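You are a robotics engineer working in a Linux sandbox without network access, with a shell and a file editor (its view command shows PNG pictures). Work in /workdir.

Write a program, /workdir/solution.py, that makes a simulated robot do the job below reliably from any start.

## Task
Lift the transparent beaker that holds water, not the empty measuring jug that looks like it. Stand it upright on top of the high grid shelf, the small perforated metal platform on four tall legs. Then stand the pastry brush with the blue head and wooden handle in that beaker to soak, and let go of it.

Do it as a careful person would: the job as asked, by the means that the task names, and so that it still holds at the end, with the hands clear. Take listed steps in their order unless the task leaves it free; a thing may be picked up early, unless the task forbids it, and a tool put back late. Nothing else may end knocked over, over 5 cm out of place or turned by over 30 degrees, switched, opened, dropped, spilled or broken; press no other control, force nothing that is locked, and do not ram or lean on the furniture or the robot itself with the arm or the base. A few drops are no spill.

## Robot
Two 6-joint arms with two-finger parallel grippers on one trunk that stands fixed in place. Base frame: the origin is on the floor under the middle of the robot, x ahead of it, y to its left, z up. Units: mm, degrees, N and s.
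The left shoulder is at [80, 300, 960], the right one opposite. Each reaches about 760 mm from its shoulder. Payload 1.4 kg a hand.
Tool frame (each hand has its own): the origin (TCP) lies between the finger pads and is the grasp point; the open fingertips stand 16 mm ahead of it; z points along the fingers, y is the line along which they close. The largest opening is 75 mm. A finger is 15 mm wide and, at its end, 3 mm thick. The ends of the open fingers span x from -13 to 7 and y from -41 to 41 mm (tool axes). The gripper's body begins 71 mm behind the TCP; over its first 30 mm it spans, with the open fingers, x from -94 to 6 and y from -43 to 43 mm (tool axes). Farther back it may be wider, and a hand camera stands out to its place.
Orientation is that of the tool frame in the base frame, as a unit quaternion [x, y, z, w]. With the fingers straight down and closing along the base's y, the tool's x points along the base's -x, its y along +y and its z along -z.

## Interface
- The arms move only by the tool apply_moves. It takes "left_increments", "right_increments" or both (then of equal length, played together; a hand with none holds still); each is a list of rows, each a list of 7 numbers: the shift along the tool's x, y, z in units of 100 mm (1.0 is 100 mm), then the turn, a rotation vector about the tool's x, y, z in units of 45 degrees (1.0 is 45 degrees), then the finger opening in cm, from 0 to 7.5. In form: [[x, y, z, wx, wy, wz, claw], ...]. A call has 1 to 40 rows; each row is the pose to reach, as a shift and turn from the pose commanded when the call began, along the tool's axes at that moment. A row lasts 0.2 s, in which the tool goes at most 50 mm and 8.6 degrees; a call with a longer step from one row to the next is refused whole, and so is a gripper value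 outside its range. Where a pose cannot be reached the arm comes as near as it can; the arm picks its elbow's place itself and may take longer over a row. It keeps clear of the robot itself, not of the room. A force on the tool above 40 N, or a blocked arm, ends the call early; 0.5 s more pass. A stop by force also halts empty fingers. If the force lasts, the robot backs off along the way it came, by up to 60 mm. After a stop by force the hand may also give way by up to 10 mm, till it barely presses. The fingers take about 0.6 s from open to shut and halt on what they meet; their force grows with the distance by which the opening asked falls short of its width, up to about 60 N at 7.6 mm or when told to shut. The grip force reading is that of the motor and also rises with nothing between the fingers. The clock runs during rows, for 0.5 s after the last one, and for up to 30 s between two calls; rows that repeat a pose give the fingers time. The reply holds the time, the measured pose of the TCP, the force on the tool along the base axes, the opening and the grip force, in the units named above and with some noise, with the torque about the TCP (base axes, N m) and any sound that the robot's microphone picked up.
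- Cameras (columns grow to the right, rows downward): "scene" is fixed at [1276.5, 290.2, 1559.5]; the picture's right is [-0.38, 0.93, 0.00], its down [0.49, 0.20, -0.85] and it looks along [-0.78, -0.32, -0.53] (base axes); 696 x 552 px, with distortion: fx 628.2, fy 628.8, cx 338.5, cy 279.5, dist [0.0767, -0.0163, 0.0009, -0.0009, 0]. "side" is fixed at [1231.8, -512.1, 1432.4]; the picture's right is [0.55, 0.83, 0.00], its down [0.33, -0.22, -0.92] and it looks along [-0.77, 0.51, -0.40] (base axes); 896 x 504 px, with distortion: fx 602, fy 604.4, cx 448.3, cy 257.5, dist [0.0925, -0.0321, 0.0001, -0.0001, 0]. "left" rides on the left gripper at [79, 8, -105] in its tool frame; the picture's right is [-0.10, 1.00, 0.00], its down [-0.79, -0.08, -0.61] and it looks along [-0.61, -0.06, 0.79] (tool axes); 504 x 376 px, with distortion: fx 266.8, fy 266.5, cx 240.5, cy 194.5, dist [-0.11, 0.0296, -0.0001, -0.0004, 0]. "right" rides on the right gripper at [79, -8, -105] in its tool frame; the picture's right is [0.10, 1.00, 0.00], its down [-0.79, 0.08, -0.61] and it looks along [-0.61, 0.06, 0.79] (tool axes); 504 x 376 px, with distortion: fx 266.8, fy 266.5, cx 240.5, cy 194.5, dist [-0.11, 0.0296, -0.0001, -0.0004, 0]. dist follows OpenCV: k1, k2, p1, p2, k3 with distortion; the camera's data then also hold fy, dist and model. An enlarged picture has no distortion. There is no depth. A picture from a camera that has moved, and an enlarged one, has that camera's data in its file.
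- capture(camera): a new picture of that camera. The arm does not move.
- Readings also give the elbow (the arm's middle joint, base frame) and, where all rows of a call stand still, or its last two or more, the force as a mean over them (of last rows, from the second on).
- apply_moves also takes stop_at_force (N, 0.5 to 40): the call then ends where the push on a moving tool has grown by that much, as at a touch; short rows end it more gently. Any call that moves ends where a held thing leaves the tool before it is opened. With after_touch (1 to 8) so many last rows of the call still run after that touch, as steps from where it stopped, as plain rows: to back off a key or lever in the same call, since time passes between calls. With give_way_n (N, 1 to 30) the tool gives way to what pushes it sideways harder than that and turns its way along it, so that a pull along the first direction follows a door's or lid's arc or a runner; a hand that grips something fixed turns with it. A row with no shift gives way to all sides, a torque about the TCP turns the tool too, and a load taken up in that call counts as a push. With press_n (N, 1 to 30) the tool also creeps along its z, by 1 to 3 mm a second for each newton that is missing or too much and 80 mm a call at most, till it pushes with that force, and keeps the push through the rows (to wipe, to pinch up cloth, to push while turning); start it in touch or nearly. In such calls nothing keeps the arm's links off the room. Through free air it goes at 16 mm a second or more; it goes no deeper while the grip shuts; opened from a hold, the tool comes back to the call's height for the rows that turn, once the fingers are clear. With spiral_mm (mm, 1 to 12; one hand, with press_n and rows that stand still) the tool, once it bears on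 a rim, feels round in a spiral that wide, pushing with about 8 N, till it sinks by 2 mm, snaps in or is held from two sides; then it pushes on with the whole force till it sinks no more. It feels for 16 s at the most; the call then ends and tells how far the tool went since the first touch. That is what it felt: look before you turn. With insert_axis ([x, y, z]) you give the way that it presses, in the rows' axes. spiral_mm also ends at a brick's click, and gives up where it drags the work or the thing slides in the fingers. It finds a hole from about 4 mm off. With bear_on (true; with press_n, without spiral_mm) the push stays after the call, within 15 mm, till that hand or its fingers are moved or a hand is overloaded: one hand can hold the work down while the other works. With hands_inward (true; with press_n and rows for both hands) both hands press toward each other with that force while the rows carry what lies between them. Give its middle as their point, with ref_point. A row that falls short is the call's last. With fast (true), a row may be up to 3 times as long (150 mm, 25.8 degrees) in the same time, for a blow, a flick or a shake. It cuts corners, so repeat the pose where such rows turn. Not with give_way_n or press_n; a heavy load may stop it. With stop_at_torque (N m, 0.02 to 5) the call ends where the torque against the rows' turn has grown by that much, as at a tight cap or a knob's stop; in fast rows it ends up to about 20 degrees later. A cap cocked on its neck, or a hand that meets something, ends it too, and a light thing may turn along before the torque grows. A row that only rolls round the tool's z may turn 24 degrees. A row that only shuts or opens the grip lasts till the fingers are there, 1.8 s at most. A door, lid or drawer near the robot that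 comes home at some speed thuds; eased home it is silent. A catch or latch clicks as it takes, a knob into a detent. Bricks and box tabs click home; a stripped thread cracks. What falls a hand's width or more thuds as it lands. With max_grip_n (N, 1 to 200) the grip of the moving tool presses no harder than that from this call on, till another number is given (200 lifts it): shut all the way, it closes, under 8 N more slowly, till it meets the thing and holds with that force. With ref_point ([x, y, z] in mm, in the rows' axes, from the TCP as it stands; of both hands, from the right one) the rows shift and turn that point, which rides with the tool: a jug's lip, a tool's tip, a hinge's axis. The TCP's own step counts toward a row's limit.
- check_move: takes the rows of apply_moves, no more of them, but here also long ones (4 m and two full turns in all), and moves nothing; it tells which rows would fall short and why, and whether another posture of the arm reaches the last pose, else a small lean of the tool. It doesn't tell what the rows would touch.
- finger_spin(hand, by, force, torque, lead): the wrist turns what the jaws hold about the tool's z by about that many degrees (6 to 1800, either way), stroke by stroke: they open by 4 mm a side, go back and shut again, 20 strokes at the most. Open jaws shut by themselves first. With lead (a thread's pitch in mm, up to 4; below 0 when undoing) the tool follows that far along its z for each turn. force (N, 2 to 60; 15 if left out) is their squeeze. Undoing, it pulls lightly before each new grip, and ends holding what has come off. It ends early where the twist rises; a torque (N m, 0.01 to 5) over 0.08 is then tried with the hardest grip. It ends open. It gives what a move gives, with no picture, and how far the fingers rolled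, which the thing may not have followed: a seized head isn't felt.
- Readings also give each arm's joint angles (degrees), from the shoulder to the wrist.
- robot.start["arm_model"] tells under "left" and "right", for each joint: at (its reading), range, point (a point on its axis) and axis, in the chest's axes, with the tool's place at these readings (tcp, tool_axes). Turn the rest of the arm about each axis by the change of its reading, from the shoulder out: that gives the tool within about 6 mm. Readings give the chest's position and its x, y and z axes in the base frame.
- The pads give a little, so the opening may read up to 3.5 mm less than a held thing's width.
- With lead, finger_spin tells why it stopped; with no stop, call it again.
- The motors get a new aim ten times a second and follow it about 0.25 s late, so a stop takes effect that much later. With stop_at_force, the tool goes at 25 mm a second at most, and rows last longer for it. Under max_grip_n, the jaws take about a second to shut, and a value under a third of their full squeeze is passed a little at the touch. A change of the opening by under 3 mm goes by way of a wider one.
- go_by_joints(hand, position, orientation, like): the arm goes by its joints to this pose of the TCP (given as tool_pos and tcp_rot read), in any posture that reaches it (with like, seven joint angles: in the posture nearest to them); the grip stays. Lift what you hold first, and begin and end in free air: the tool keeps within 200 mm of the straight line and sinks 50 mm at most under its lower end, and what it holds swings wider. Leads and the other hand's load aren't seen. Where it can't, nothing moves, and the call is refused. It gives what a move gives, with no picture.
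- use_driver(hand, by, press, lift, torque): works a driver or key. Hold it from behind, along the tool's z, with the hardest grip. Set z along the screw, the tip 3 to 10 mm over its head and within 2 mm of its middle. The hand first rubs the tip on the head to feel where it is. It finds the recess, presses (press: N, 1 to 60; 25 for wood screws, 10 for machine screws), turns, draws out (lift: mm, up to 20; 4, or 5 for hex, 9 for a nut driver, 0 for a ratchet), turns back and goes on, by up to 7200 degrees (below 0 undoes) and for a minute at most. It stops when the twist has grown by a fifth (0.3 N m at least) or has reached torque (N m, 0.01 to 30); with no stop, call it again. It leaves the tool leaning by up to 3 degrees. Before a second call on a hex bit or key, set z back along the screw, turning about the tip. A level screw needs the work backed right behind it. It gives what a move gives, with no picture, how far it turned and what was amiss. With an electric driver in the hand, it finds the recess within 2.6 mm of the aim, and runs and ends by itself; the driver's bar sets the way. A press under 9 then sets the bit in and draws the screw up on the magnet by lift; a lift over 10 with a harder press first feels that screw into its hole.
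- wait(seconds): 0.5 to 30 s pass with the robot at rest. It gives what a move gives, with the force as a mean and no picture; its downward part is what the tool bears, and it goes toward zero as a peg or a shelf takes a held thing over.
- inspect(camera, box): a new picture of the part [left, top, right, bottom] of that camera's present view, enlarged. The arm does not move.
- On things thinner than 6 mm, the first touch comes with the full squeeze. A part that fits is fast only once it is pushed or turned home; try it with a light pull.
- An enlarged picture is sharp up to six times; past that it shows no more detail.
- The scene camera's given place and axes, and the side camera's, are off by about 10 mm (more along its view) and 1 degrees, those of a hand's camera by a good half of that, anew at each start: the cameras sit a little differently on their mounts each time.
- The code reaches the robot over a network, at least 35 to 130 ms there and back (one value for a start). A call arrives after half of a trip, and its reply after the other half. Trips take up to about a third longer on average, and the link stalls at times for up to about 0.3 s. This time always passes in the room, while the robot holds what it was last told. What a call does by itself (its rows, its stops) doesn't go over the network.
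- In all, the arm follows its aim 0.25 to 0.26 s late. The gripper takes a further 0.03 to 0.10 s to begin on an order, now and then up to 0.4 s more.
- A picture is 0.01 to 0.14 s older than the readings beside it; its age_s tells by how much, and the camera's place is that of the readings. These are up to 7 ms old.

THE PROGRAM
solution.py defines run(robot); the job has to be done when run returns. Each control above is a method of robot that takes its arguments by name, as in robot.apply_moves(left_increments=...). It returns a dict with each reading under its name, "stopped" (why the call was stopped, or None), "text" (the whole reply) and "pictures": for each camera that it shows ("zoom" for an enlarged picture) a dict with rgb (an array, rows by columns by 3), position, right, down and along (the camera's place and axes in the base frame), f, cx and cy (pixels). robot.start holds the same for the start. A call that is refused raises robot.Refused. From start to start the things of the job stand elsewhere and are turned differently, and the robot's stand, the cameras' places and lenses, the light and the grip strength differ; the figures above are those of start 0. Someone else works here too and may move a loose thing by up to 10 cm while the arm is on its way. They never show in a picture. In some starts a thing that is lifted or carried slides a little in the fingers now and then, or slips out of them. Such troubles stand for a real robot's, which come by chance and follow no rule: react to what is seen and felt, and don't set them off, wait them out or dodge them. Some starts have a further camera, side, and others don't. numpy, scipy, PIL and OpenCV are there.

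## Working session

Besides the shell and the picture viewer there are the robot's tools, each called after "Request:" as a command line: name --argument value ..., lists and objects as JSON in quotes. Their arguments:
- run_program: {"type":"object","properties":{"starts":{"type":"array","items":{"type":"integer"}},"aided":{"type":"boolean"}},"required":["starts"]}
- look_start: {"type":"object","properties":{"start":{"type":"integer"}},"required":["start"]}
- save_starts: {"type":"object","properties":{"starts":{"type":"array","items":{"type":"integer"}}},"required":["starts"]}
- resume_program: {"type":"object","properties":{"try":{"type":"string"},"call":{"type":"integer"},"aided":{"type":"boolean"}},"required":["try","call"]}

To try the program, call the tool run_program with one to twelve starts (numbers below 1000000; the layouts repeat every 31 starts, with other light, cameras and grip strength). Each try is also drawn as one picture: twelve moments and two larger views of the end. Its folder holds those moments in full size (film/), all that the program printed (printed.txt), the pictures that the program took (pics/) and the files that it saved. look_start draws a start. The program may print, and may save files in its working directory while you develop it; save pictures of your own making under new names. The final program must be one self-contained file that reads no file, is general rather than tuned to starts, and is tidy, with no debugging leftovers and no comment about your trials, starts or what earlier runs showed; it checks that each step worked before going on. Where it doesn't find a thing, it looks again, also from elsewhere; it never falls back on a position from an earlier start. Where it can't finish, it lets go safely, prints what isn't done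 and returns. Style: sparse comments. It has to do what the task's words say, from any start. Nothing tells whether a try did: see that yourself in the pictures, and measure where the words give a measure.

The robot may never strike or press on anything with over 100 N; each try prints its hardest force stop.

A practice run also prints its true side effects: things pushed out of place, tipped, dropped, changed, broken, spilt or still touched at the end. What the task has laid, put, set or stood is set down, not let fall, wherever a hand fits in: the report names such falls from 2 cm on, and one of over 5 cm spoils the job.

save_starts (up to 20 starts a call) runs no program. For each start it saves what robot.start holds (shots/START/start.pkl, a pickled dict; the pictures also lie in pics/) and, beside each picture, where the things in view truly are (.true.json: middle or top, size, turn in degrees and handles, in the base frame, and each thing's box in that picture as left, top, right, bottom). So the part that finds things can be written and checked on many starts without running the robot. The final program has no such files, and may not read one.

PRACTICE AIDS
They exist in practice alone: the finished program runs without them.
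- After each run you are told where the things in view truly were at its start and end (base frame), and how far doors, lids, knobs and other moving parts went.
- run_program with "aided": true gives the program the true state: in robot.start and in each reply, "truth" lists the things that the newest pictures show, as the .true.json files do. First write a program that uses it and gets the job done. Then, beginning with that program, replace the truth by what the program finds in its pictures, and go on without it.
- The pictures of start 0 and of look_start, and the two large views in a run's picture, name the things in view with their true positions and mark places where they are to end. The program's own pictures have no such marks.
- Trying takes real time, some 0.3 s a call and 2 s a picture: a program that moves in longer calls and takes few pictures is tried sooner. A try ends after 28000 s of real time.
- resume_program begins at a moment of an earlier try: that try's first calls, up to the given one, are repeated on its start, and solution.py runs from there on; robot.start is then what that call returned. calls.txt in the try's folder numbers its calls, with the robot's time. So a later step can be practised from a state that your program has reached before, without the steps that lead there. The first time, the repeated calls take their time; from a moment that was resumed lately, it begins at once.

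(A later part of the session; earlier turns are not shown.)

```bash
cd /workdir && cat src/a_kin.py src/b_vis.py src/c_body.py
```

```text
"""Stands the beaker of water on the high grid shelf, then stands the pastry brush in it."""
from types import SimpleNamespace

import cv2
import numpy as np
from scipy import ndimage
from scipy.optimize import least_squares
from scipy.spatial import cKDTree
from scipy.spatial.distance import cdist
from scipy.spatial.transform import Rotation

UP = np.array([0., 0., 1.])
HANDS = ('left', 'right')


class Trouble(Exception):
    """A step did not work."""


# ---------------------------------------------------------------- geometry

def length(v):
    return np.linalg.norm(v, axis=-1)


def unit(v):
    return np.asarray(v, float) / np.maximum(length(v), 1e-9)[..., None]


def dot(a, b):
    return (a * b).sum(-1)


def apply(R, v):
    return (R @ np.asarray(v, float)[..., None])[..., 0]


def inverse(R):
    return np.swapaxes(R, -1, -2)


def rotv(v):
    v = np.asarray(v, float)
    return Rotation.from_rotvec(v.reshape(-1, 3)).as_matrix().reshape(v.shape + (3,))


def logm(R):
    return Rotation.from_matrix(R.reshape(-1, 3, 3)).as_rotvec().reshape(R.shape[:-1])


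def spin(axis, deg):
    return rotv(np.asarray(axis, float) * np.radians(deg)[..., None])


def angle(a, b):
    return np.degrees(np.arccos(np.clip(dot(unit(a), unit(b)), -1, 1)))


def heading(deg):
    a = np.radians(deg)
    return np.stack([np.cos(a), np.sin(a), 0 * a], -1)


def bearing(v):
    return np.degrees(np.arctan2(v[..., 1], v[..., 0]))


def wrap(value, period=360.):
    return (value + period / 2) % period - period / 2


def combos(*values):
    return [v.ravel().astype(float) for v in np.meshgrid(*values, indexing='ij')]


def rows(table, indices, **more):
    """Picks single entries out of a table of equally long columns."""
    return [SimpleNamespace(**{name: column[k] for name, column in vars(table).items()}, **more) for k in indices]


def tool_rot(yaw, pitch, roll=0.):
    """Fingers point to heading yaw, pitch degrees below level; roll 0 has the camera underneath."""
    yaw, pitch, roll = np.broadcast_arrays(*[np.asarray(v, float) for v in (yaw, pitch, roll)])
    p, r = np.radians(pitch)[..., None], np.radians(roll)[..., None]
    z, y = heading(yaw) * np.cos(p) - UP * np.sin(p), heading(yaw + 90)
    x = np.cross(y, z) * np.cos(r) + y * np.sin(r)
    return np.stack([x, np.cross(z, x), z], -1)


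# ---------------------------------------------------------------- the arms' build

BASE = {'left': np.array([60., 300., 960.]), 'right': np.array([60., -300., 960.])}
UPPER, FORE, BEND, WRIST = 264., 252.2, 13.77, 74.
REACH_OUT = np.array([44., 0., 166.7])
Q_LOW = np.array([-100., -60., 26., -83., -82., -106.])
Q_HIGH = np.array([100., 110., 150., 83., 82., 106.])
LINK_KG = np.array([1.47, .98, .47, .4, .7])


def ik(hand, p, R):
    """Joint angles for a tool pose, and by how much it lies beyond the arm's reach; the elbow stays bent."""
    w = p - R @ REACH_OUT - BASE[hand]
    a = bearing(w)
    e, n, z = heading(a), heading(a + 90), R[..., 2]
    s = (np.arctan2(dot(z, e), z[..., 2]) + np.pi / 2) % (2 * np.pi) - np.pi / 2
    x0 = np.cross(n, e * np.sin(s)[..., None] + UP * np.cos(s)[..., None])
    q5 = np.arcsin(np.clip(dot(z, n), -1, 1))
    q6 = np.arctan2(dot(np.cross(x0, R[..., 0]), z), dot(x0, R[..., 0]))
    r, h = dot(w, e) - 20 - WRIST * np.sin(s), w[..., 2] - WRIST * np.cos(s)
    span = np.hypot(r, h)
    bend = np.arccos(np.clip((span ** 2 - UPPER ** 2 - FORE ** 2) / (2 * UPPER * FORE), -1, .99))
    q2 = np.arctan2(r, h) - np.arctan2(FORE * np.sin(bend), UPPER + FORE * np.cos(bend))
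    q3 = bend + np.radians(BEND)
    return np.degrees(np.stack([np.radians(a), q2, q3, s - q2 - q3, q5, q6], -1)), span - UPPER - FORE


def chain(hand, q):
    q = np.asarray(q, float)
    e, n, t = heading(q[..., 0]), heading(q[..., 0] + 90), np.radians(q)[..., None]

    def way(a):
        return e * np.sin(a) + UP * np.cos(a)

    shoulder = BASE[hand] + 20 * e
    elbow = shoulder + UPPER * way(t[..., 1, :])
    knuckle = elbow + FORE * way(t[..., 1, :] + t[..., 2, :] - np.radians(BEND))
    d = way(t[..., 1, :] + t[..., 2, :] + t[..., 3, :])
    z, x0 = d * np.cos(t[..., 4, :]) + n * np.sin(t[..., 4, :]), np.cross(n, d)
    x = x0 * np.cos(t[..., 5, :]) + np.cross(z, x0) * np.sin(t[..., 5, :])
    R = np.stack([x, np.cross(z, x), z], -1)
    wrist = knuckle + WRIST * d
    return dict(shoulder=shoulder, elbow=elbow, knuckle=knuckle, wrist=wrist, n=n, x0=x0, R=R,
                p=wrist + R @ REACH_OUT)


def fk(hand, q):
    c = chain(hand, q)
    return c['p'], c['R']


def slack(q):
    """Degrees left to the nearest joint limit."""
    return np.minimum(q - Q_LOW, Q_HIGH - q).min(-1)


def torques(hand, q, kg=0., at=(0., 0., 0.), links=LINK_KG):
    """What the arm's weight and a load at a point of the tool frame put on the joints, in N m."""
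    c = chain(hand, q)
    R, wrist = c['R'], c['wrist']
    weights = [(c['shoulder'] + c['elbow']) / 2, (c['elbow'] + c['knuckle']) / 2,
               (c['knuckle'] + wrist) / 2 - 20 * c['x0'], wrist + 10 * R[..., 2], wrist + R @ [3., 0., 80.],
               c['p'] + R @ np.asarray(at, float)]
    masses = np.r_[links, kg]
    joints = [(c['shoulder'], c['n']), (c['elbow'], c['n']), (c['knuckle'], c['n']), (wrist, -c['x0']),
              (wrist, R[..., 2])]
    out = [0 * wrist[..., 0]]
    for j, (origin, axis) in enumerate(joints):
        lever = sum(m * (w - origin) for m, w in zip(masses[j:], weights[j:]))
        out.append(.00981 * (lever[..., 0] * axis[..., 1] - lever[..., 1] * axis[..., 0]))
    return np.stack(out, -1)

# ---------------------------------------------------------------- pictures

PITCH, SHELF_HOLES, SHELF_HALF = 12.7, 12, 76.
SHELF_RISE, PLATE_THICK = 168., 13.


class View:
    """A picture with its camera: R holds right, down and along as columns."""

    def __init__(self, pic):
        self.rgb = np.ascontiguousarray(pic['rgb'])
        self.p = np.array(pic['position'], float)
        u, _, vt = np.linalg.svd(np.column_stack([pic['right'], pic['down'], pic['along']]))
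        self.R = u @ vt
        self.f = np.array([pic['f'], pic.get('fy', pic['f'])], float)
        self.c = np.array([pic['cx'], pic['cy']], float)
        self.dist = np.array(pic.get('dist', np.zeros(5)), float)
        self.size = np.array(self.rgb.shape[1::-1])
        self.gray = cv2.cvtColor(self.rgb, cv2.COLOR_RGB2GRAY).astype(np.float32)

    def pixel(self, d):
        z = np.maximum(d[..., 2], 1e-3)
        x, y = np.clip(d[..., 0] / z, -3, 3), np.clip(d[..., 1] / z, -3, 3)
        k1, k2, p1, p2, _ = self.dist
        r = np.minimum(x * x + y * y, 2.)
        g = 1 + k1 * r + k2 * r * r
        return np.stack([x * g + 2 * p1 * x * y + p2 * (r + 2 * x * x),
                         y * g + p1 * (r + 2 * y * y) + 2 * p2 * x * y], -1) * self.f + self.c

    def project(self, P):
        return self.pixel((np.asarray(P, float) - self.p) @ self.R)

    def normal(self, uv):
        n = (np.asarray(uv, float).reshape(-1, 1, 2) - self.c) / self.f
        return cv2.undistortPointsIter(n, np.eye(3), self.dist, None, None, (3, 20, 1e-6)).reshape(-1, 2)

    def rays(self, uv):
        n = self.normal(uv)
        return unit(np.c_[n, np.ones(len(n))] @ self.R.T)

    def on_level(self, uv, z):
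        d = self.rays(uv)
        return self.p + d * ((z - self.p[2]) / np.minimum(d[:, 2:], -1e-3))

    def holds(self, uv, margin=0):
        return ((uv >= margin) & (uv <= self.size - 1 - margin)).all(-1)


def sample(img, uv):
    flat = np.ascontiguousarray(uv.reshape(-1, 2), np.float32)
    flat = np.resize(flat, (-(-len(flat) // 4096), 4096, 2))
    out = cv2.remap(img, flat, None, cv2.INTER_LINEAR, borderMode=cv2.BORDER_REPLICATE)
    return out.reshape((-1,) + img.shape[2:])[:uv.size // 2].reshape(uv.shape[:-1] + img.shape[2:])


def peak(profile, offsets):
    """Place and height of each row's maximum, between the samples."""
    k = np.clip(profile.argmax(1), 1, len(offsets) - 2)
    a, b, c = (profile[np.arange(len(k)), k + i] for i in (-1, 0, 1))
    shift = np.clip((a - c) / np.minimum(2 * (a - 2 * b + c), -1e-9), -1, 1)
    return offsets[k] + shift * (offsets[1] - offsets[0]), b


def find_holes(view, size, dark):
    img = cv2.GaussianBlur(cv2.resize(view.rgb, None, fx=2, fy=2, interpolation=cv2.INTER_CUBIC), (0, 0), 1)
    if dark:
        img = cv2.cvtColor(img, cv2.COLOR_RGB2GRAY)
        kernel = cv2.getStructuringElement(cv2.MORPH_ELLIPSE, (size, size))
        ground = cv2.morphologyEx(img, cv2.MORPH_CLOSE, kernel).astype(np.float32)
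        d = (ground - img) / (ground + 10) / 2
    else:
        ground = cv2.medianBlur(img, size).astype(np.float32)
        d = length(img - ground) / (length(ground) + 20)
    top = cv2.dilate(d, np.ones((size // 2 | 1, size // 2 | 1)))
    _, _, st, mid = cv2.connectedComponentsWithStats(((d > .06) & (d > .5 * top)).astype(np.uint8))
    ok = (st[:, 4] >= size * size / 60) & (st[:, 4] < size * size) & (st[:, 4] > .3 * st[:, 2] * st[:, 3])
    return (mid[ok] + .5) / 2 - .5


class Grid:
    """A level patch of perforation: its axes and one point of it in the camera's frame."""

    def __init__(self, view, cells, seen, flat):
        A = np.linalg.lstsq(np.c_[cells, np.ones(len(cells))], flat, rcond=None)[0]
        quarter = np.round(np.arctan2(A[0, 1] - A[1, 0], A[0, 0] + A[1, 1]) / (np.pi / 2))
        cells = np.round(cells @ spin(UP, 90 * quarter)[:2, :2].T).astype(int)
        cells -= cells.min(0)
        n = SHELF_HOLES
        count = np.zeros(cells.max(0) + 2 * n + 1)
        count[tuple((cells + n).T)] = 1
        count = ndimage.uniform_filter(count, n, mode='constant') * n * n
        second, best = np.sort(count.ravel())[-2:]
        self.whole = best > 100 and best - second > 3.5 and best > .88 * len(cells)
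        if self.whole:
            cells = cells - (np.array(np.unravel_index(count.argmax(), count.shape)) - n - .5)
            keep = np.abs(cells).max(1) < n / 2
            cells, seen, flat = cells[keep], seen[keep], flat[keep]
        else:
            cells = cells - np.round(cells.mean(0))
        self.points = X = np.c_[cells * PITCH, np.zeros(len(cells))]
        height = PITCH / np.sqrt(abs(np.linalg.det(A[:2])))

        def misfit(v):
            d = (X + v[3:]) @ (rotv(v[:3]) @ view.R)
            return ((d[:, :2] / d[:, 2:] - seen) * view.f).ravel()

        fit = least_squares(misfit, np.r_[0, 0, 0, (flat * height - X[:, :2]).mean(0), -height],
                            loss='cauchy', f_scale=.3, x_scale=[.01] * 3 + [3] * 3)
        self.axes = (rotv(fit.x[:3]) @ view.R).T
        self.spot = self.axes @ fit.x[3:]
        self.rms = np.sqrt(np.mean(fit.fun ** 2))
        self.doubt = np.degrees(np.sqrt(np.diag(np.linalg.pinv(fit.jac.T @ fit.jac))[:3])) * self.rms


def find_grids(view, size=17, dark=True, least=45):
    uv = find_holes(view, size, dark)
    if len(uv) >= least:
        uv = uv[view.rays(uv)[:, 2] < -.12]
    if len(uv) < least:
        return []
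    d, seen = view.rays(uv), view.normal(uv)
    flat = d[:, :2] / -d[:, 2:]
    tree, used, grids = cKDTree(flat), np.zeros(len(uv), bool), []
    seed = np.array([(i, j) for i in (-1, 0, 1) for j in (-1, 0, 1)], float)
    near = tree.query(flat, 7)[1]
    for i in np.argsort(d[:, 2]):
        if used[i]:
            continue
        steps = flat[near[i, 1:]] - flat[i]
        a, across = steps[0], steps[0, ::-1] * [-1, 1]
        b = steps[np.argmin(length(steps - across))]
        miss, members = tree.query(flat[i] + seed @ np.array([a, b]))
        if length(b - across) > .6 * length(a) or miss.max() > .22 * length(a) or used[members].any():
            continue
        cells = seed
        for _ in range(14):
            H = cv2.findHomography(seen[members], cells)[0]
            if H is None:
                break
            exact = cv2.perspectiveTransform(seen[None], H)[0]
            whole = np.round(exact)
            fits = (length(exact - whole) < .14) & ~used
            fits[fits] = cKDTree(cells).query(whole[fits], p=np.inf)[0] <= 2
            grew = fits.sum() > len(members)
            if fits.sum() >= 9:
                cells, members = whole[fits], np.flatnonzero(fits)
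            if not grew:
                break
        inner = cKDTree(cells).query_ball_point(cells, 1.5, return_length=True) >= 4
        cells, members = cells[inner], members[inner]
        if len(members) >= least:
            used[members] = True
            grids.append(Grid(view, cells, seen[members], flat[members]))
    return grids


# Outline of the fully open left gripper in its tool frame; the right one is its mirror image.
FINGER_OUT = np.array([[6, 41.3, 10], [6, 42.7, 2], [6, 44.2, -6], [6, 46.2, -14], [6, 49.5, -22],
                       [6, 52.9, -30], [6, 56.3, -38]])
FINGER_IN = np.array([[-10, 38.3, 13], [-16, 38.7, 8], [-22, 38.9, 2], [-28, 39.4, -4], [-34, 39.9, -10],
                      [-42, 40.5, -19]])


def fit_mount(view, hand):
    """How far a hand's camera, placed in the tool frame, sits off, from where it sees the open fingers."""
    def both(one, slide):
        return np.r_[one, one * [1, -1, 1], slide] * [1, 1 if hand == 'left' else -1, 1]

    P = both(np.r_[FINGER_OUT, FINGER_IN, [[6, 39.5, 15.6]]], [[6, y, -63.8] for y in (24, 18, 12)])
    out = both(np.r_[[[0, 1, 0]] * 7, [[0, -1, 0]] * 6, [[.79, 0, .61]]], [[0, 0, 1]] * 3)
    along = unit(both(np.r_[np.gradient(FINGER_OUT, axis=0), np.gradient(FINGER_IN, axis=0), [[0, 1, 0]]],
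                      [[0, 1, 0]] * 3))
    warm = np.sqrt(np.maximum(view.rgb.astype(np.float32) @ np.float32([.6, .6, -.7]), 1))
    uv = view.project(P)
    n = unit(view.project(P + .1 * along) - uv)[:, ::-1] * [1, -1]
    n *= np.sign(dot(n, view.project(P + .1 * out) - uv))[:, None]
    shifts = np.mgrid[-13:13.1:1, -13:13.1:1, -27:27.1:2].reshape(3, -1).T @ view.R.T
    uv, soft = view.project(P - shifts[:, None]), cv2.GaussianBlur(warm, (0, 0), 1.2)
    x = shifts[np.tanh((sample(soft, uv + 2 * n) - sample(soft, uv - 2 * n)) / 1.5).sum(1).argmax()]
    soft = cv2.GaussianBlur(warm, (0, 0), .8)
    for reach in (5, 4, 3):
        t, uv = np.arange(-reach, reach + .1, .5), view.project(P - x)
        line = uv[:, None] + n[:, None] * t[:, None]
        d, height = peak(sample(soft, line + .7 * n[:, None]) - sample(soft, line - .7 * n[:, None]), t)
        fit = least_squares(lambda x: (dot(view.project(P - x) - uv, n) - d) * (height > .15), x,
                            loss='cauchy', f_scale=reach / 4)
        x = fit.x
    return x, np.mean((np.abs(fit.fun) < 1.5) & (height > .15))


# ---------------------------------------------------------------- clearances

# Balls (x, y, z, radius) in the tool frame; a finger's y counts from its pad.
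FINGER_BALLS = np.array([[2, 2, 12, 4], [-9, 2, 12, 4], [1, 3, -2, 5], [-20, 3, -2, 5], [0, 6, -20, 7],
                         [-19, 6, -22, 8], [-38, 5, -21, 6], [-3, 11, -42, 11], [-30, 11, -44, 12],
                         [-58, 9, -43, 10], [-6, 15, -66, 15], [-34, 15, -66, 15], [-60, 12, -62, 12],
                         [-84, 12, -60, 12]], float)
PALM_BALLS = np.array([[-8, 30, -80, 16], [-8, -30, -80, 16], [-8, 0, -80, 16], [-80, 30, -80, 16],
                       [-80, -30, -80, 16], [-44, 32, -80, 16], [-44, -32, -80, 16], [-85, 0, -95, 21],
                       [-44, 0, -100, 32], [-44, 0, -135, 32], [-44, 0, -167, 34], [5, 3, -118, 10],
                       [30, 3, -117, 10], [55, 3, -116, 10], [87, 7, -115, 21]], float)
FINGERS = 2 * len(FINGER_BALLS)
TOOL_BALLS = FINGERS + len(PALM_BALLS)
ARM_BALLS = TOOL_BALLS + 10


def tool_balls(hand, opening):
    finger = FINGER_BALLS + [0, opening / 2, 0, 0]
    return np.r_[finger, finger * [1, -1, 1, 1], PALM_BALLS * [1, 1 if hand == 'left' else -1, 1, 1]]


def balls(hand, q, opening, held=None):
    """Centres and radii of balls that fill the fingers, the palm, the arm and what it holds, in this order."""
    c, tool = chain(hand, q), tool_balls(hand, opening)
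    rest = [(c['wrist'] - 68 * c['x0'], 42), ((c['wrist'] + c['knuckle']) / 2 - 25 * c['x0'], 40), (c['knuckle'], 47)]
    back = c['elbow'] - c['knuckle']
    hump = 55 * np.cross(c['n'], unit(back))
    rest += [(c['knuckle'] + t * (back + hump), 40) for t in (.2, .38, .56, .74)]
    rest += [(c['elbow'] + .3 * hump, 72)] + [(c['elbow'] + t * (c['shoulder'] - c['elbow']), 45) for t in (.3, .55)]
    load = np.c_[held.at(held.BALLS[:, :3]), held.BALLS[:, 3]] if held else np.zeros((0, 4))
    p, turn = c['p'][..., None, :], inverse(c['R'])
    centres = [p + tool[:, :3] @ turn, np.stack([centre for centre, _ in rest], -2), p + load[:, :3] @ turn]
    return np.concatenate(centres, -2), np.r_[tool[:, 3], [r for _, r in rest], load[:, 3]]


def from_box(P, low, high):
    d = np.maximum(np.asarray(low) - P, P - np.asarray(high))
    return length(np.maximum(d, 0)) + np.minimum(d.max(-1), 0)


def from_post(P, foot, radius, top):
    side, above = length(P[..., :2] - foot[:2]) - radius, P[..., 2] - top
    return np.hypot(np.maximum(side, 0), np.maximum(above, 0)) + np.minimum(np.maximum(side, above), 0)


def from_rod(P, a, b, radius):
    a, way = np.asarray(a, float), np.subtract(b, a)
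    return length(P - a - np.clip(dot(P - a, way) / dot(way, way), 0, 1)[..., None] * way) - radius


def ring(radius, height, turns):
    return heading(turns) * radius + UP * height


class Thing:
    """A rigid thing with its own frame."""

    def __init__(self, p, R):
        self.p, self.R = np.array(p, float), np.array(R, float)

    def at(self, local):
        return self.p + np.asarray(local, float) @ self.R.T

    def away(self, P):
        return self.distance((P - self.p) @ self.R)

    def rated(self, rate):
        return rate(self.p[None], self.R[None])[0]

    def carried(self, p, R):
        return type(self)(p + R @ self.p, R @ self.R)

    def seen_from(self, p, R):
        return type(self)((self.p - p) @ R, R.T @ self.R)


class Beaker(Thing):
    """Origin in the middle of the foot, z up, x towards the spout."""
    HEIGHT, FOOT, RIM, HANDLE, ROD = 110., 43., 55., 86.5, 8.5
    KG, MIDDLE = .35, (-5., 0., 35.)
    MARKS = np.r_[ring(60, 110, np.arange(0, 360, 60)), [[0, 0, 0], [-90, 0, 20], [-90, 0, 110]]]
    BALLS = np.r_[np.c_[ring(33, 11, np.arange(0, 360, 30)), np.full(12, 11)],
                  np.c_[ring(43, 96, np.arange(0, 360, 30)), np.full(12, 14)],
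                  [[0, 0, 55, 49], [62, 0, 101, 10], [-86.5, 0, 27, 9], [-86.5, 0, 60, 9], [-86.5, 0, 99, 11]]]

    @classmethod
    def wall(cls, height):
        return cls.FOOT + (cls.RIM - cls.FOOT) * np.clip(height / cls.HEIGHT, 0, 1)

    @classmethod
    def from_wall(cls, P):
        over = np.maximum(P[..., 2] - cls.HEIGHT + 2, 0)
        return np.hypot(length(P[..., :2]) - cls.wall(P[..., 2]), over) - 2

    @classmethod
    def from_bridge(cls, P):
        return np.minimum(from_box(P, [-98, -10.5, 104], [-55, 10.5, 109]), from_rod(P, [-55, 0, 94], [-74, 0, 104], 5))

    @classmethod
    def from_spout(cls, P):
        return from_rod(P, [44, 0, 92], [62, 0, 102], 10)

    @classmethod
    def from_handle(cls, P):
        return from_rod(P, [-cls.HANDLE, 0, 24], [-cls.HANDLE, 0, 100], cls.ROD)

    @classmethod
    def distance(cls, P):
        return np.min([cls.from_wall(P), cls.from_bridge(P), cls.from_spout(P), cls.from_handle(P)], 0)


class Brush(Thing):
    """Origin at the bristles' tip, x along the handle, z out of the flat side."""
    LONG, HEAD, WIDE, THICK = 206., 58., 35., 11.
    KG, MIDDLE = .03, (80., 0., 0.)
    MARKS = np.array([[0, -20, 0], [0, 20, 0], [58, -20, 0], [58, 20, 0], [110, 0, 0], [160, 0, 0], [210, 0, 0]], float)
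    BALLS = np.array([[x, y, 0, 6] for x in (6, 29, 52) for y in (-12, 12)]
                     + [[x, 0, 0, 7] for x in range(70, 200, 16)], float)

    @classmethod
    def width(cls, x):
        return np.interp(x, [58, 85, 120, 160, 195], [25, 20, 16, 16, 17.5])

    @classmethod
    def distance(cls, P):
        return np.minimum(from_box(P, [0, -17.5, -5.5], [cls.HEAD, 17.5, 5.5]),
                          from_box(P, [cls.HEAD, -10, -4.5], [cls.LONG, 10, 4.5]))
```

```bash
cd /workdir && cat src/d_arm.py src/f_scene.py
```

```text
# ---------------------------------------------------------------- one arm

# What the readings leave out: joint offsets, base shift, base tilt, camera shift, camera turn, joint softness.
USUAL = np.array([.15, -.3, .3, 0, 0, 0, 1.3, -1.6, -2, 0, -.9, 0, 0, 1, -.1, -.3, 0, .85, .9, .7, 1.35])
SPREAD = np.array([.45, .5, .4, 3.3, 2, 2.8, 2.5, 3.2, 1.6, .3, .5, .8, .5, .7, .45, .3, .4, .25, .25, .25, .5])
REST = np.array([0., 26.6, 93.2, 60., 0., 0.])
SAG = np.array([0., .06, .06, .35, .35, .35])  # degrees per N m that the readings do not show
GIVE = np.array([0., .66, .66, 3.8, 3.8, 3.8])  # degrees per N m of load that they do show
DRAG = np.array([.22, .68, .38, .38, .28, .28])  # degrees by which friction holds a joint back
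NO_LOAD = (0., (0., 0., 0.))


class Arm:
    """Moves one arm. Poses and angles are the true ones, unless they are called read."""

    def __init__(self, robot, hand):
        self.robot, self.hand, self.errors = robot, hand, USUAL.copy()
        self.claw, self.held, self.trim, self.known = 75., None, np.zeros(6), False
        self.take(robot.start)
        self.aim = self.want = self.read
        self.way = np.zeros(6)
        p, R = fk(hand, self.read)
        self.lens = View(robot.start['pictures'][hand])
        self.lens.p, self.lens.R = (self.lens.p - p) @ R, R.T @ self.lens.R
        self.lens.p = self.lens.p + fit_mount(self.lens, hand)[0]

    def take(self, reply):
        R = Rotation.from_quat(reply[self.hand + '_tcp_rot']).as_matrix()
        self.read = ik(self.hand, np.array(reply[self.hand + '_tool_pos'], float), R)[0]
        self.opening, self.force = reply[self.hand + '_opening'], np.array(reply[self.hand + '_force'], float)
        self.stopped = reply.get('stopped')

    def load(self):
        return (self.held.KG, self.held.at(self.held.MIDDLE)) if self.held else NO_LOAD

    def stand(self, x):
        slip = fk(self.hand, REST + np.r_[0, 0, 0, x[3:6]])[0] - fk(self.hand, REST)[0]
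        return BASE[self.hand] + x[6:9] - slip, rotv(np.radians([x[9], x[10], 0]))

    def bend(self, q, x, load):
        return x[:6] + SAG * torques(self.hand, q, *load) * np.r_[1, x[17:21], 1]

    def true(self, read, x, load):
        p, R = fk(self.hand, read + self.bend(read, x, load))
        origin, tilt = self.stand(x)
        return origin + (p - BASE[self.hand]) @ tilt.T, tilt @ R

    def camera(self, p, R, x):
        return p + R @ (self.lens.p + x[11:14]), R @ rotv(np.radians(x[14:17])) @ self.lens.R

    def as_read(self, p, R):
        origin, tilt = self.stand(self.errors)
        q = ik(self.hand, BASE[self.hand] + (p - origin) @ tilt, tilt.T @ R)[0]
        return q - self.bend(q, self.errors, self.load())

    def pose(self):
        return self.true(self.read, self.errors, self.load())

    def joints(self):
        return ik(self.hand, *self.pose())[0]

    def solve(self, p, R):
        """Joint angles for a pose, and the degrees that they keep from the limits."""
        q = ik(self.hand, p, R)[0]
        return q, np.minimum(slack(q), slack(self.as_read(p, R)))

    def send(self, aims, **options):
        (p0, R0), (p, R) = fk(self.hand, self.aim), fk(self.hand, aims)
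        steps = np.c_[(p - p0) @ R0 / 100, logm(R0.T @ R) / (np.pi / 4), np.full(len(aims), self.claw / 10)]
        try:
            self.take(self.robot.apply_moves(**{self.hand + '_increments': steps.tolist()}, **options))
        except self.robot.Refused as refusal:
            raise Trouble(f'a move of the {self.hand} arm was refused: {refusal}') from None
        self.aim = aims[-1]
        if self.stopped:
            self.aim = self.want = self.read
            self.trim, self.way = np.zeros(6), np.zeros(6)
            raise Trouble(f'the {self.hand} arm was stopped: {self.stopped}')

    def lead(self, read):
        """How far ahead of a posture the motors must aim to hold it."""
        return self.trim + DRAG * self.way - GIVE * torques(self.hand, read, *self.load(), 0 * LINK_KG)

    def play(self, reads):
        aims, extra = [], self.aim - self.want - self.lead(self.want)
        for k, read in enumerate(reads):
            self.way = np.clip(self.way + np.clip((read - self.want) / .08, -1, 1), -1, 1)
            self.want = read
            aims.append(read + self.lead(read) + extra * max(0, 1 - (k + 1) / min(6, len(reads) - 2)))
        self.send(np.array(aims))

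    def follow(self, p, R, speed=1.):
        """Goes smoothly through closely spaced poses, the first of which is about the present one."""
        read = self.as_read(p, R)
        read += (self.want - read[0]) * np.linspace(1, 0, len(read))[:, None]
        lag = np.abs(np.diff(ik(self.hand, p, R)[0] - read, axis=0)).max(1)
        p, R = fk(self.hand, read)
        times = np.max([np.abs(np.diff(read, axis=0)).max(1) / 20, length(np.diff(p, axis=0)) / 100, lag / 3,
                        np.degrees(length(logm(inverse(R[:-1]) @ R[1:]))) / 17], 0) / speed + 1e-4
        clock = np.r_[0, np.cumsum(times)]
        parts = int(clock[-1] / 4.7) + 1
        for k in range(parts):
            u = np.linspace(0, 1, int(7.5 * clock[-1] / parts) + 3)[1:]
            u = np.r_[u, [1] * (3 if k == parts - 1 else 0)]
            when = (k + u * u * (3 - 2 * u)) * clock[-1] / parts
            self.play(np.stack([np.interp(when, clock, joint) for joint in read.T], 1))

    def line(self, p, R, speed=.5):
        self.follow(*between(*self.pose(), p, R), speed)

    def settle(self, p, R, within=1.):
        """Takes out the error at which the soft joints come to rest."""
        for _ in range(5):
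            now, turned = self.pose()
            if length(now - p) < within and np.degrees(length(logm(turned.T @ R))) < .6 * within:
                break
            short = self.want - self.read
            self.way = np.clip(self.way + short / .15, -1, 1)
            self.trim = self.trim + .8 * short
            self.trim /= max(np.abs(self.trim).max() / 3, 1)
            self.play(np.array([self.as_read(p, R)] * 5))

    def grip(self, opening, force=200.):
        self.claw = opening
        self.send(np.array([self.aim] * 7), max_grip_n=force)


def between(p0, R0, p1, R1, count=30):
    t = np.linspace(0, 1, count)[:, None]
    return p0 + t * (p1 - p0), R0 @ rotv(t * logm(R0.T @ R1))


# ---------------------------------------------------------------- the room, as far as it has been seen

class Scene:
    def __init__(self, robot):
        self.robot, self.rng = robot, np.random.default_rng(0)
        self.arms = [Arm(robot, hand) for hand in HANDS]
        self.views = []
        self.shelf = self.plate = self.beaker = self.brush = None
        self.been_high = False  # whether the beaker may have got onto the shelf
        self.brush_spot = np.array([560., 0., 0.])  # where the brush last lay; at first, where the search begins

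    def other(self, arm):
        return self.arms[arm is self.arms[0]]

    def table(self):
        return self.shelf.p[2] - SHELF_RISE - PLATE_THICK

    def look(self, arm):
        reply = self.robot.wait(seconds=1.5 if arm.read[2] < 50 else .5)
        for either in self.arms:
            either.take(reply)
        view = View(self.robot.capture(camera=arm.hand)['pictures'][arm.hand])
        view.arm, view.read, view.load, view.opening = arm, arm.read, arm.load(), arm.opening
        view.grids = [grid for grid in find_grids(view) if grid.rms < .35]
        prepare(view, arm.hand, arm.lens)
        self.views.append(view)
        self.place_views()
        if view.grids:
            self.calibrate()
        return view

    def place_views(self):
        for view in self.views:
            arm = view.arm
            view.p, view.R = arm.camera(*arm.true(view.read, arm.errors, view.load), arm.errors)

    def calibrate(self):
        """Fits the shelf's place and both arms' errors to all the perforation seen so far."""
        seen = [(view, grid, view.p + view.R @ grid.spot) for view in self.views for grid in view.grids]
        if self.shelf is None:
            lowest = min(spot[2] for _, _, spot in seen)
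            tops = [Thing(spot, spin(UP, bearing(view.R @ grid.axes[:, 0]))) for view, grid, spot in seen
                    if grid.whole and abs(spot[2] - lowest - SHELF_RISE) < 40]
            if not tops:
                return
            self.shelf = tops[0]
        marks = {arm: [] for arm in self.arms}
        for view, grid, spot in seen:
            drop = SHELF_RISE * (spot[2] < self.shelf.p[2] - SHELF_RISE / 2)
            if abs(spot[2] + drop - self.shelf.p[2]) < 70 and not view.load[0]:
                centred = grid.whole and length((spot - self.shelf.p)[:2]) < 90
                weight = 1 / np.r_[np.hypot(.12, 3 * grid.doubt), 1, 1, 1] * [1, 1, 1, centred, centred, 1]
                marks[view.arm].append((view.read, grid.spot, grid.axes, drop * UP,
                                        weight * np.interp(view.read[2], [28, 45], [.25, 1])))
                view.arm.known |= centred
        marks = {arm: [np.array(column) for column in zip(*rows)] for arm, rows in marks.items() if rows}
        n = len(USUAL)
        start = np.r_[self.arms[0].errors, self.arms[1].errors, self.shelf.p, bearing(self.shelf.R[:, 0])]
        usual, spread = np.r_[USUAL, USUAL, start[-4:]], np.r_[SPREAD, SPREAD, 100, 100, 100, 30]

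        def misfit(x):
            out = []
            for arm, (read, spots, axes, drops, weights) in marks.items():
                errors = x[n * self.arms.index(arm):][:n]
                p, R = arm.camera(*arm.true(read, errors, NO_LOAD), errors)
                axes = R @ axes
                out.append(weights * np.c_[np.degrees(axes[:, :2, 2]), wrap(bearing(axes[..., 0]) - x[-1], 90),
                                           p + apply(R, spots) + drops - x[-4:-1]])
            return np.r_[np.concatenate(out).ravel(), (x - usual) / spread]

        x = least_squares(misfit, start, x_scale=spread, loss='soft_l1', f_scale=2.5, ftol=1e-4, max_nfev=30).x
        self.arms[0].errors, self.arms[1].errors = x[:n], x[n:2 * n]
        self.shelf = Thing(x[-4:-1], spin(UP, x[-1]))
        self.place_views()
        holes = np.concatenate([view.p + (grid.spot + grid.points @ grid.axes.T) @ view.R.T for view, grid, _ in seen])
        holes = (holes - self.shelf.p) @ self.shelf.R
        off = np.abs(holes[:, :2]).max(1)
        holes = holes[(np.abs(holes[:, 2] + SHELF_RISE) < 8) & (off > SHELF_HALF + 15) & (off < 450)]
        if len(holes):
            low, high = np.percentile(holes[:, :2], [1, 99], axis=0)
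            self.plate = np.r_[low - 7, -999], np.r_[high + 7, -SHELF_RISE]

    def from_fixtures(self, P):
        if self.shelf is None:
            return from_box(P, [470, -2000, 0], [2000, 2000, 1080])
        local = (P - self.shelf.p) @ self.shelf.R
        d = np.minimum(from_box(local, [-SHELF_HALF, -SHELF_HALF, -999], [SHELF_HALF, SHELF_HALF, 0]),
                       P[..., 2] - self.table())
        return d if self.plate is None else np.minimum(d, from_box(local, *self.plate))

    def from_things(self, P, but=None):
        """Distance to the beaker and the brush, or to where they might be while their places aren't known."""
        d, held = np.full(P.shape[:-1], np.inf), [type(arm.held) for arm in self.arms]
        for thing, kind, tall in ((self.beaker, Beaker, Beaker.HEIGHT + PLATE_THICK), (self.brush, Brush, Brush.THICK)):
            if thing is not None and thing is not but:
                d = np.minimum(d, thing.away(P))
            elif thing is None and kind not in held and self.shelf is not None:
                d = np.minimum(d, P[..., 2] - self.table() - tall)
                if kind is Beaker and self.been_high:
                    d = np.minimum(d, from_post(P, self.shelf.p, 110, self.shelf.p[2] + Beaker.HEIGHT))
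        return d

    def from_arm(self, P, arm):
        centres, radii = balls(arm.hand, arm.joints(), arm.opening, arm.held)
        return (cdist(P.reshape(-1, 3), centres) - radii).min(1).reshape(P.shape[:-1])

    def gaps(self, arm, q, opening, held=None, but=None, alone=False):
        """The clearance of each ball of the arm and of what it holds."""
        P, radii = balls(arm.hand, q, opening, held)
        d = np.minimum(self.from_fixtures(P), self.from_things(P, but))
        d[..., :TOOL_BALLS] = np.minimum(d[..., :TOOL_BALLS], P[..., :TOOL_BALLS, 0] - 170)
        return (d if alone else np.minimum(d, self.from_arm(P, self.other(arm)))) - radii

    def route(self, start, goal, spread, gaps, margins):
        """Waypoints from start to goal that keep a margin in each of the gaps, or gain it near the ends."""
        ends = np.array([start, goal])
        at_ends = gaps(ends)

        def clear(a, b, count):
            path = a[..., None, :] + np.linspace(0, 1, count)[:, None] * (b - a)[..., None, :]
            ramps = .4 * margin * length((path[..., None, :] - ends) / spread) - 2
            return np.all([gap >= np.minimum(margin, (at_end + ramps).min(-1))
                           for gap, at_end in zip(gaps(path), at_ends)], (0, -1))

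        def shortened(way):
            way = np.concatenate([np.linspace(a, b, 4)[:-1] for a, b in zip(way, way[1:])] + [way[-1:]])
            kept = [0]
            while kept[-1] < len(way) - 1:
                free = np.flatnonzero(clear(way[kept[-1]], way[kept[-1] + 1:], 36))
                kept.append(kept[-1] + 1 + free.max(initial=0))
            return way[kept]

        for margin in margins:
            if clear(start, goal, 48):
                return ends
            trees = [[start]], [[goal]]
            for k in range(24):
                mine, theirs = trees[k % 2], trees[1 - k % 2]
                tips, far = (np.array([branch[-1] for branch in tree]) for tree in (mine, theirs))
                aims = start + self.rng.uniform(-.2, 1.2, (40, 1)) * (goal - start)
                aims += self.rng.normal(size=aims.shape) * spread * self.rng.uniform(.2, 1.3, (40, 1))
                near = cdist(aims / spread, tips / spread).argmin(1)
                steps = aims - tips[near]
                aims = tips[near] + steps / np.maximum(length(steps / spread) / self.rng.uniform(.3, 1.3, 40), 1)[:, None]
                grown = [mine[j] + [aim] for j, aim, ok in zip(near, aims, clear(tips[near], aims, 8)) if ok]
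                if not grown:
                    continue
                mine += grown
                tips = np.array([branch[-1] for branch in grown])
                near = cdist(tips / spread, far / spread).argmin(1)
                ways = [np.array(grown[j] + theirs[near[j]][::-1])[::1 - 2 * (k % 2)]
                        for j in np.flatnonzero(clear(tips, far[near], 28))]
                if ways:
                    way = min(ways, key=lambda way: length(np.diff(way, axis=0) / spread).sum())
                    return shortened(shortened(way)[::-1])[::-1]
        return None

    def travel(self, arm, goal, speed=1.):
        def gaps(q):
            read = arm.as_read(*fk(arm.hand, q))
            return (self.gaps(arm, q, arm.opening, arm.held).min(-1), 50 + 20 * np.minimum(slack(q), slack(read)),
                    3 * (read[..., 2] - Q_LOW[2]))

        way = self.route(arm.joints(), goal, np.array([25., 30, 30, 35, 35, 45]), gaps, (45, 25, 10))
        if way is None:
            raise Trouble(f'no free way for the {arm.hand} arm')
        arm.trim = np.zeros(6)
        for a, b in zip(way, way[1:]):
            arm.follow(*fk(arm.hand, np.linspace(a, b, 60)), speed)

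    def view_from(self, arm, targets, far=(190, 340), steep=(30, 85), earlier=()):
        """Looks at the targets with shut fingers, from a place and posture unlike those of earlier views."""
        middle = targets.mean(0)
        q = self.rng.uniform([-40, -20, 45, -70, -70, -100], [40, 70, 125, 72, 70, 100], (80000, 6))
        q[:, 0] += bearing(middle - BASE[arm.hand])
        p, R = fk(arm.hand, q)
        eye = p + R @ arm.lens.p
        span, rise = length(eye - middle), 90 - angle(eye - middle, UP)
        ok = (span > far[0]) & (span < far[1]) & (rise > steep[0]) & (rise < steep[1])
        q, p, R, eye = q[ok], p[ok], R[ok], eye[ok]
        uv = arm.lens.pixel((targets - eye[:, None]) @ (R @ arm.lens.R))
        over_fingers = 175 + 1.1 * np.abs(uv[..., 0] - 245) - uv[..., 1]
        shown = np.clip(np.minimum(np.minimum(uv, arm.lens.size - uv).min(-1), over_fingers) / 30, 0, 1).mean(1)
        ok = (shown > .6) & (arm.solve(p, R)[1] > 3)
        q, eye, shown = q[ok], eye[ok], shown[ok]
        if not len(q):
            return None
        lines = targets + (eye[:, None] - targets) * np.linspace(.15, .9, 8)[:, None, None, None]
        blocked = self.from_arm(lines, self.other(arm)) < 8
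        if self.shelf is not None:
            blocked |= self.from_fixtures(lines) < 0
        size = length(unit(targets - eye[:, None]).std(1))
        score = 10 * (shown - blocked.any(0).mean(-1)) + 6 * size - length(q - arm.joints()) / 200
        if earlier:
            score += np.minimum(np.min([angle(eye - middle, view.p - middle) for view in earlier], 0), 50) / 30
            score += np.minimum(np.min([length(q - view.read) for view in earlier], 0), 90) / 80
        score[self.gaps(arm, q, 0., arm.held).min(-1) < (28 if arm.known else 40)] = -np.inf
        for k in np.argsort(-score)[:4]:
            if score[k] > -np.inf:
                if arm.claw and not arm.held:
                    arm.grip(0.)
                try:
                    self.travel(arm, q[k])
                    return self.look(arm)
                except Trouble as trouble:
                    print(trouble)
        return None
```

```bash
cd /workdir && cat src/g_match.py src/h_survey.py
```

```text
# ---------------------------------------------------------------- telling things in pictures

def prepare(view, hand, lens):
    """Adds the maps that the matching reads: the run of lines, log brightness and tints, and what the hand hides."""
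    img = cv2.GaussianBlur(np.log(view.rgb.astype(np.float32) + 15), (0, 0), .7)
    fine = img - cv2.GaussianBlur(img, (0, 0), 4)
    gx, gy = cv2.Sobel(fine, -1, 1, 0) / 8, cv2.Sobel(fine, -1, 0, 1) / 8
    tensor = cv2.GaussianBlur(np.dstack([dot(gx, gx) - dot(gy, gy), 2 * dot(gx, gy), dot(gx, gx) + dot(gy, gy)]),
                              (0, 0), 1.1)
    norm = .65 * tensor[..., 2] + .45 * cv2.GaussianBlur(tensor[..., 2], (0, 0), 3.5)
    view.run = tensor[..., :2] / (norm + 3 * np.percentile(norm, 15) + 1e-4)[..., None]
    red = img[..., 0] - img[..., 1]
    view.bright, view.blue, view.wood = img.mean(-1), img[..., 2] - img[..., :2].max(-1), np.minimum(red, 1.2 - 2 * red)
    view.free = np.ones(view.bright.shape, np.float32)
    tool = tool_balls(hand, view.opening)[:FINGERS]
    corners = tool[:, None, :3] + tool[:, None, 3:] * np.r_[np.eye(3), -np.eye(3)]
    for finger in lens.project(corners).reshape(2, -1, 2):
        cv2.fillConvexPoly(view.free, cv2.convexHull(finger.astype(np.int32)), 0)
    view.free[int(lens.project([6, 0, -60])[1]):] = 0
    view.free[[0, -1]] = view.free[:, [0, -1]] = 0


def line_match(view, p, R, points, ways):
    """Per placing of a thing: how well lines of the picture run along its curves, and the share in sight."""
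    P = p[:, None] + points @ inverse(R)
    uv = view.project(P)
    t = unit(view.project(P + .5 * ways @ inverse(R)) - uv)
    run, seen = sample(view.run, uv), sample(view.free, uv)
    score = run[..., 0] * (t[..., 1] ** 2 - t[..., 0] ** 2) - run[..., 1] * 2 * t[..., 0] * t[..., 1]
    return np.array([(score * seen).mean(1), seen.mean(1)])


def circle_match(view, p, R, radius, height, gap=0):
    turns = np.arange(gap + 2.5, 360 - gap, 5)
    return line_match(view, p, R, ring(radius, height, turns), heading(turns + 90))


def side_match(view, p, R):
    eye = apply(inverse(R), view.p - p)
    flare = (Beaker.RIM - Beaker.FOOT) / Beaker.HEIGHT
    half = np.degrees(np.arccos(np.clip((Beaker.FOOT + flare * eye[:, 2]) / length(eye[:, :2]), -1, 1)))
    side, height = combos([-1, 1], np.arange(8, 105, 6))
    out = heading(bearing(eye)[:, None] + side * half[:, None])
    return line_match(view, p, R, out * (Beaker.wall(height) - 1)[:, None] + height[:, None] * UP, UP + flare * out)


def handle_match(view, p, R, blur=2.):
    """The same for the black handle, by the contrast across its outline."""
    axis = np.array([-Beaker.HANDLE, 0, 0])
    eye = apply(inverse(R), view.p - p) - axis
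    side, height = combos([-1, 1], np.linspace(24, 98, 8))
    side, height = np.r_[side, [-.4, .4] * 2], np.r_[height, 18, 18, 104, 104]
    end = np.r_[[0] * 16, -1, -1, 1, 1][:, None]
    centre = axis + height[:, None] * UP
    ray = unit(centre - axis - eye[:, None])
    across = unit(np.cross(ray, UP))
    upward = np.cross(across, ray)
    edge = centre + Beaker.ROD * (side[:, None] * across + .6 * end * np.abs(ray[..., 2:]) * upward)
    out = np.where(end, end * upward, side[:, None] * across)
    uv = view.project(p[:, None] + np.stack([edge + blur * out, edge - blur * out, edge - 7 * out]) @ inverse(R))
    outer, inner, core = sample(view.bright, uv)
    seen = sample(view.free, uv[0])
    score = np.tanh((outer - np.maximum(inner, (inner + core) / 2)) / .3)
    return np.array([(score * seen).mean(1), seen.mean(1)])


def beaker_match(view, p, R, blur=2.5):
    """Evidence for beakers so placed: near 0 where they would be out of sight, below 0 where they are missing."""
    grip = np.array([-Beaker.HANDLE, 0, 60])
    line = grip + unit(apply(inverse(R), view.p - p) - grip)[:, None] * np.arange(30, 130, 16)[:, None]
    behind = (from_post(line, 0 * UP, Beaker.RIM, Beaker.HEIGHT) < 3).any(1)
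    parts = [(np.where(behind, .5, 1), .4, handle_match(view, p, R, blur)),
             (1.5, .25, circle_match(view, p, R, 54.5, 108.5, 25)), (.6, .25, side_match(view, p, R))]
    return sum(weight * (score - chance * seen) for weight, chance, (score, seen) in parts)


def shows_water(views, beaker):
    """Whether a level line stands out in the lower part of the beaker."""
    p, R = beaker.p[None], beaker.R[None]
    score, seen = np.transpose([sum(circle_match(view, p, R, Beaker.wall(z) - 2, z)[:, 0] for view in views)
                                for z in range(10, 68, 2)])
    score = score / (seen + .2)
    return (score[3:-3] - (score[:-6] + score[6:]) / 2).max() > .08


def brush_match(view, p, R, blur=2.):
    """Evidence for brushes so placed, from the outlines of the blue head and the reddish handle."""
    eye, (along, across, _) = apply(inverse(R), view.p - p)[:, None], np.eye(3)

    def facing(way, places, middle):
        side, place = combos([-1, 1], places)
        centres = middle + place[:, None] * way
        return centres, side[:, None] * unit(np.cross(way, centres - eye))

    def contrast(tint, edge, out):
        uv = view.project(p[:, None] + np.stack([edge + blur * out, edge - blur * out, edge - 5 * out]) @ inverse(R))
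        outer, inner, core = sample(tint, uv)
        return (inner + core) / 2 - outer, core, sample(view.free, uv[0])

    half, total = np.array([Brush.HEAD, Brush.WIDE, Brush.THICK]) / 2, 0
    for way, places, weight in ((along, np.linspace(-24, 24, 6), .7), (across, np.linspace(-12, 12, 4), .6)):
        centres, out = facing(way, places, half * along)
        step, core, seen = contrast(view.blue, centres + half * np.tanh(6 * out) * (1 - way), out)
        total += weight * ((np.tanh(np.minimum(step / .25, (core + .03) / .08).clip(0)) - .3) * seen).mean(1)
    centres, out = facing(along, np.linspace(66, 196, 16), 0)
    half = np.outer(Brush.width(centres[:, 0]), across) / 2 + 4.5 * UP
    edge = centres + half * unit(half * out)
    step, core, seen = contrast(view.wood, edge, out)
    total += .8 * ((np.tanh(np.minimum(step, core - .08) / .06) - .3) * seen).mean(1)
    total += .8 * (line_match(view, p, R, edge, along[None])[0] - .2 * seen.mean(1))
    return total * np.minimum(450 / length(eye[:, 0]), 1)


def refine(rate, thing, shift, turn, pivot=(0., 0., 0.), axes=np.eye(3)):
    """The best rated pose near the thing's own; shift and turn tell how far that may be off, about the pivot."""
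    rng, spread, pivot = np.random.default_rng(0), np.r_[shift, turn], thing.at(pivot)

    def posed(x):
        R = rotv(np.radians(x[..., 3:] * spread[3:]) @ axes.T)
        return pivot + x[..., :3] * spread[:3] @ axes.T + R @ (thing.p - pivot), R @ thing.R

    x, scatter = np.zeros(6), np.eye(6) * 1.3
    for count in (900, 400, 300, 300, 200, 200):
        tries = x + rng.normal(size=(count, 6)) @ scatter
        best = tries[np.argsort(.018 * dot(tries, tries) - rate(*posed(tries)))[:16]]
        x, scatter = best.mean(0), np.linalg.cholesky(1.5 * np.cov(best.T) + .1 * scatter.T @ scatter).T
    return type(thing)(*posed(x))


def distinct(points, scores, apart, count):
    """Indices of the best scores whose points lie apart."""
    order, kept = np.argsort(-scores), []
    while len(order) and len(kept) < count:
        kept.append(order[0])
        order = order[length(points[order] - points[order[0]]) > apart]
    return kept


def search_beaker(views, feet):
    """The likeliest beaker whose handle stands over one of these points."""
    def rate(p, R):
        return sum(beaker_match(view, p, R) for view in views)

    votes = np.zeros(len(feet))
    for view in views:
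        uv = view.project(feet[:, None] + np.outer([35, 60, 85], UP))
        some = sample(view.bright, uv).max(1) < np.percentile(view.bright[view.free > 0], 55)
        some &= sample(view.free, uv).mean(1) > .5
        if some.any():
            score, seen = handle_match(view, feet[some] + [Beaker.HANDLE, 0, 0], np.eye(3)[None], 4.)
            votes[some] += np.maximum(score - .4 * seen, 0)
    R = np.tile(spin(UP, np.arange(0, 360, 3)), (10, 1, 1))
    p = np.repeat(feet[distinct(feet, votes, 12, 10)], 120, 0) + Beaker.HANDLE * R[..., 0]
    found = [refine(rate, Beaker(p[k], R[k]), [3, 3, 1], [0, 0, 3]) for k in distinct(p, rate(p, R), 12, 3)]
    return max(found, key=lambda beaker: beaker.rated(rate))


def best_brush(views, p, R, odds, shift, turn, pivot=Brush.MIDDLE, axes=np.eye(3)):
    """Refines the likeliest of these poses and returns the best."""
    def rate(p, R, blur=2.):
        return sum(brush_match(view, p, R, blur) for view in views)

    likeliest = distinct(np.c_[p, p + Brush.LONG * R[..., 0]], rate(p, R, 3.5) + odds, 20, 4)
    found = [refine(rate, Brush(p[k], R[k]), shift, turn, pivot, R[k] @ axes) for k in likeliest]
    return found[np.argmax([brush.rated(rate) for brush in found] + (odds + 0 * p[:, 0])[likeliest])]


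def search_brush(views, spots):
    """The likeliest brush that lies with its head on one of these points."""
    spots, votes = spots + Brush.THICK / 2 * UP, np.zeros(len(spots))
    for view in views:
        uv = view.project(spots[:, None, None] + np.array([ring(r, 0, np.arange(0, 360, 45)) for r in (13, 42)]))
        inner, outer = (np.clip(sample(view.blue, uv) / .1, 0, 1) * sample(view.free, uv)).mean(2).T
        votes += np.maximum(inner - outer, 0) * np.minimum(450 / length(spots - view.p), 1)
    R = np.tile(spin(UP, np.arange(0, 360, 3)), (30, 1, 1))
    p = np.repeat(spots[distinct(spots, votes, 10, 30)], 120, 0) - Brush.HEAD / 2 * R[..., 0]
    return best_brush(views, p, R, 0, [5, 3, 2], [0, 2, 2])


def search_held(views, brush, p, R):
    """The brush in a hand that has this pose; between the pads it may have slid and turned."""
    turn, slide = combos(np.arange(-60, 61, 3), np.arange(-40, 41, 5))
    turned = spin(R[:, 1], turn)
    tips = p + apply(turned, brush.p - p + np.outer(slide, brush.R[:, 0]))
    side = unit(np.cross(brush.R[:, 0], R[:, 1]))
    axes = brush.R.T @ np.c_[brush.R[:, 0], np.cross(side, brush.R[:, 0]), side]
    return best_brush(views, tips, turned @ brush.R, -np.abs(turn) / 100 - np.abs(slide) / 150, [4, 3, 5], [12, 3, 1.5],
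                      (p - brush.p) @ brush.R, axes)


def search_standing(views, beaker):
    """The likeliest brush that leans head down in the beaker."""
    side, back, across, twist = combos(np.arange(0, 360, 8), np.arange(-32, 9, 10), [-15, 0, 15], [0, 45, 90, 135])
    tips = back[:, None] * heading(side) + across[:, None] * heading(side + 90) + 8 * UP
    way = ring(Beaker.RIM - 9, Beaker.HEIGHT, side) - tips
    R = spin(UP, bearing(way)) @ spin([0., 1, 0], angle(way, UP) - 90) @ spin([1., 0, 0], twist)
    return best_brush(views, beaker.p + tips, R, 0, [4, 4, 4], [15, 2.5, 2.5])


# ---------------------------------------------------------------- looking around

def patch(half, height=0.):
    x, y = combos([-1, 0, 1], [-1, 0, 1])
    return np.c_[half * x, half * y, np.full(9, height)]


def find_shelf(scene):
    left, right = scene.arms
    for arm, y in [(right, -200), (right, -200), (right, -80), (left, 80), (right, -360), (left, 240)] * 2:
        scene.view_from(arm, patch(110) + [600, y, 1020], far=(260, 380), earlier=scene.views)
        if scene.shelf is not None:
            return
    raise Trouble('the grid shelf was not found')


def learn_arm(scene, arm):
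    """Looks at the shelf from several postures, which shows how the arm's readings err."""
    for _ in range(8):
        own = [view for view in scene.views if view.arm is arm]
        if sum(any(grid.whole for grid in view.grids) for view in own) >= 3:
            return
        scene.view_from(arm, scene.shelf.at(patch(70)), far=(190, 400), steep=(27, 85), earlier=own)
    if not arm.known:
        raise Trouble(f'the {arm.hand} camera did not see the shelf')


def park(scene, arm):
    scene.travel(arm, np.array([0., -5, 80, 70, 0, 0]))


def ground(scene, step, shelf=False):
    """Points of the table and the plate, and of the shelf if asked, that lie about within reach."""
    x, y, z = combos(np.arange(420, 930, step), np.arange(-600, 600, step), [0, PLATE_THICK])
    points = np.c_[x, y, z + scene.table()]
    x, y = combos(*[np.arange(-150, 151, step)] * 2)
    return np.r_[points, scene.shelf.p + np.c_[x, y, 0 * x]] if shelf else points


def find(scene, search, match, near, views=(), guess=None, steep=(20, 75), proof=None):
    """Looks around, first near the given point, until a thing has been seen well from two sides."""
    x, y = combos([580, 740], np.arange(-320, 321, 160))
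    spots = np.c_[np.r_[near[0], x], np.r_[near[1], y], np.full(len(x) + 1, scene.table() + 40)]
    spots, views, aimed = list(spots[np.argsort(length(spots - spots[0]))]) * 2, list(views), []

    def best():
        thing = search(views)
        return thing, [thing.rated(lambda p, R: match(view, p, R)) for view in views]

    if guess is None and views:
        guess, ratings = best()
        guess = guess if max(ratings) > .5 else None
    for turn in range(20):
        arms = scene.arms[::-1] if turn % 2 == 0 else scene.arms
        if guess is None:
            spot = spots.pop(0)
            targets, far = patch(100) + spot, (260, 400)
        else:
            targets, far = guess.at(guess.MARKS), (190, 350)
        view = scene.view_from(arms[0], targets, far, steep, aimed) or scene.view_from(arms[1], targets, far, steep, aimed)
        if view is None:
            guess = None
            continue
        views, aimed = views[-4:] + [view], aimed + [view] if guess is not None else []
        guess, ratings = best()
        if ratings[-1] < .3 or len(aimed) > 4:
            views, aimed = [view], []
            guess, ratings = best()
        good = [rating for view, rating in zip(views, ratings) if view in aimed and rating > .5]
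        if len(good) >= 2 and ratings[-1] > .5 and sum(good) > 1.7 and (proof is None or proof(aimed, guess)):
            return guess
        if max(ratings) < .5:
            guess = None
    return None
```

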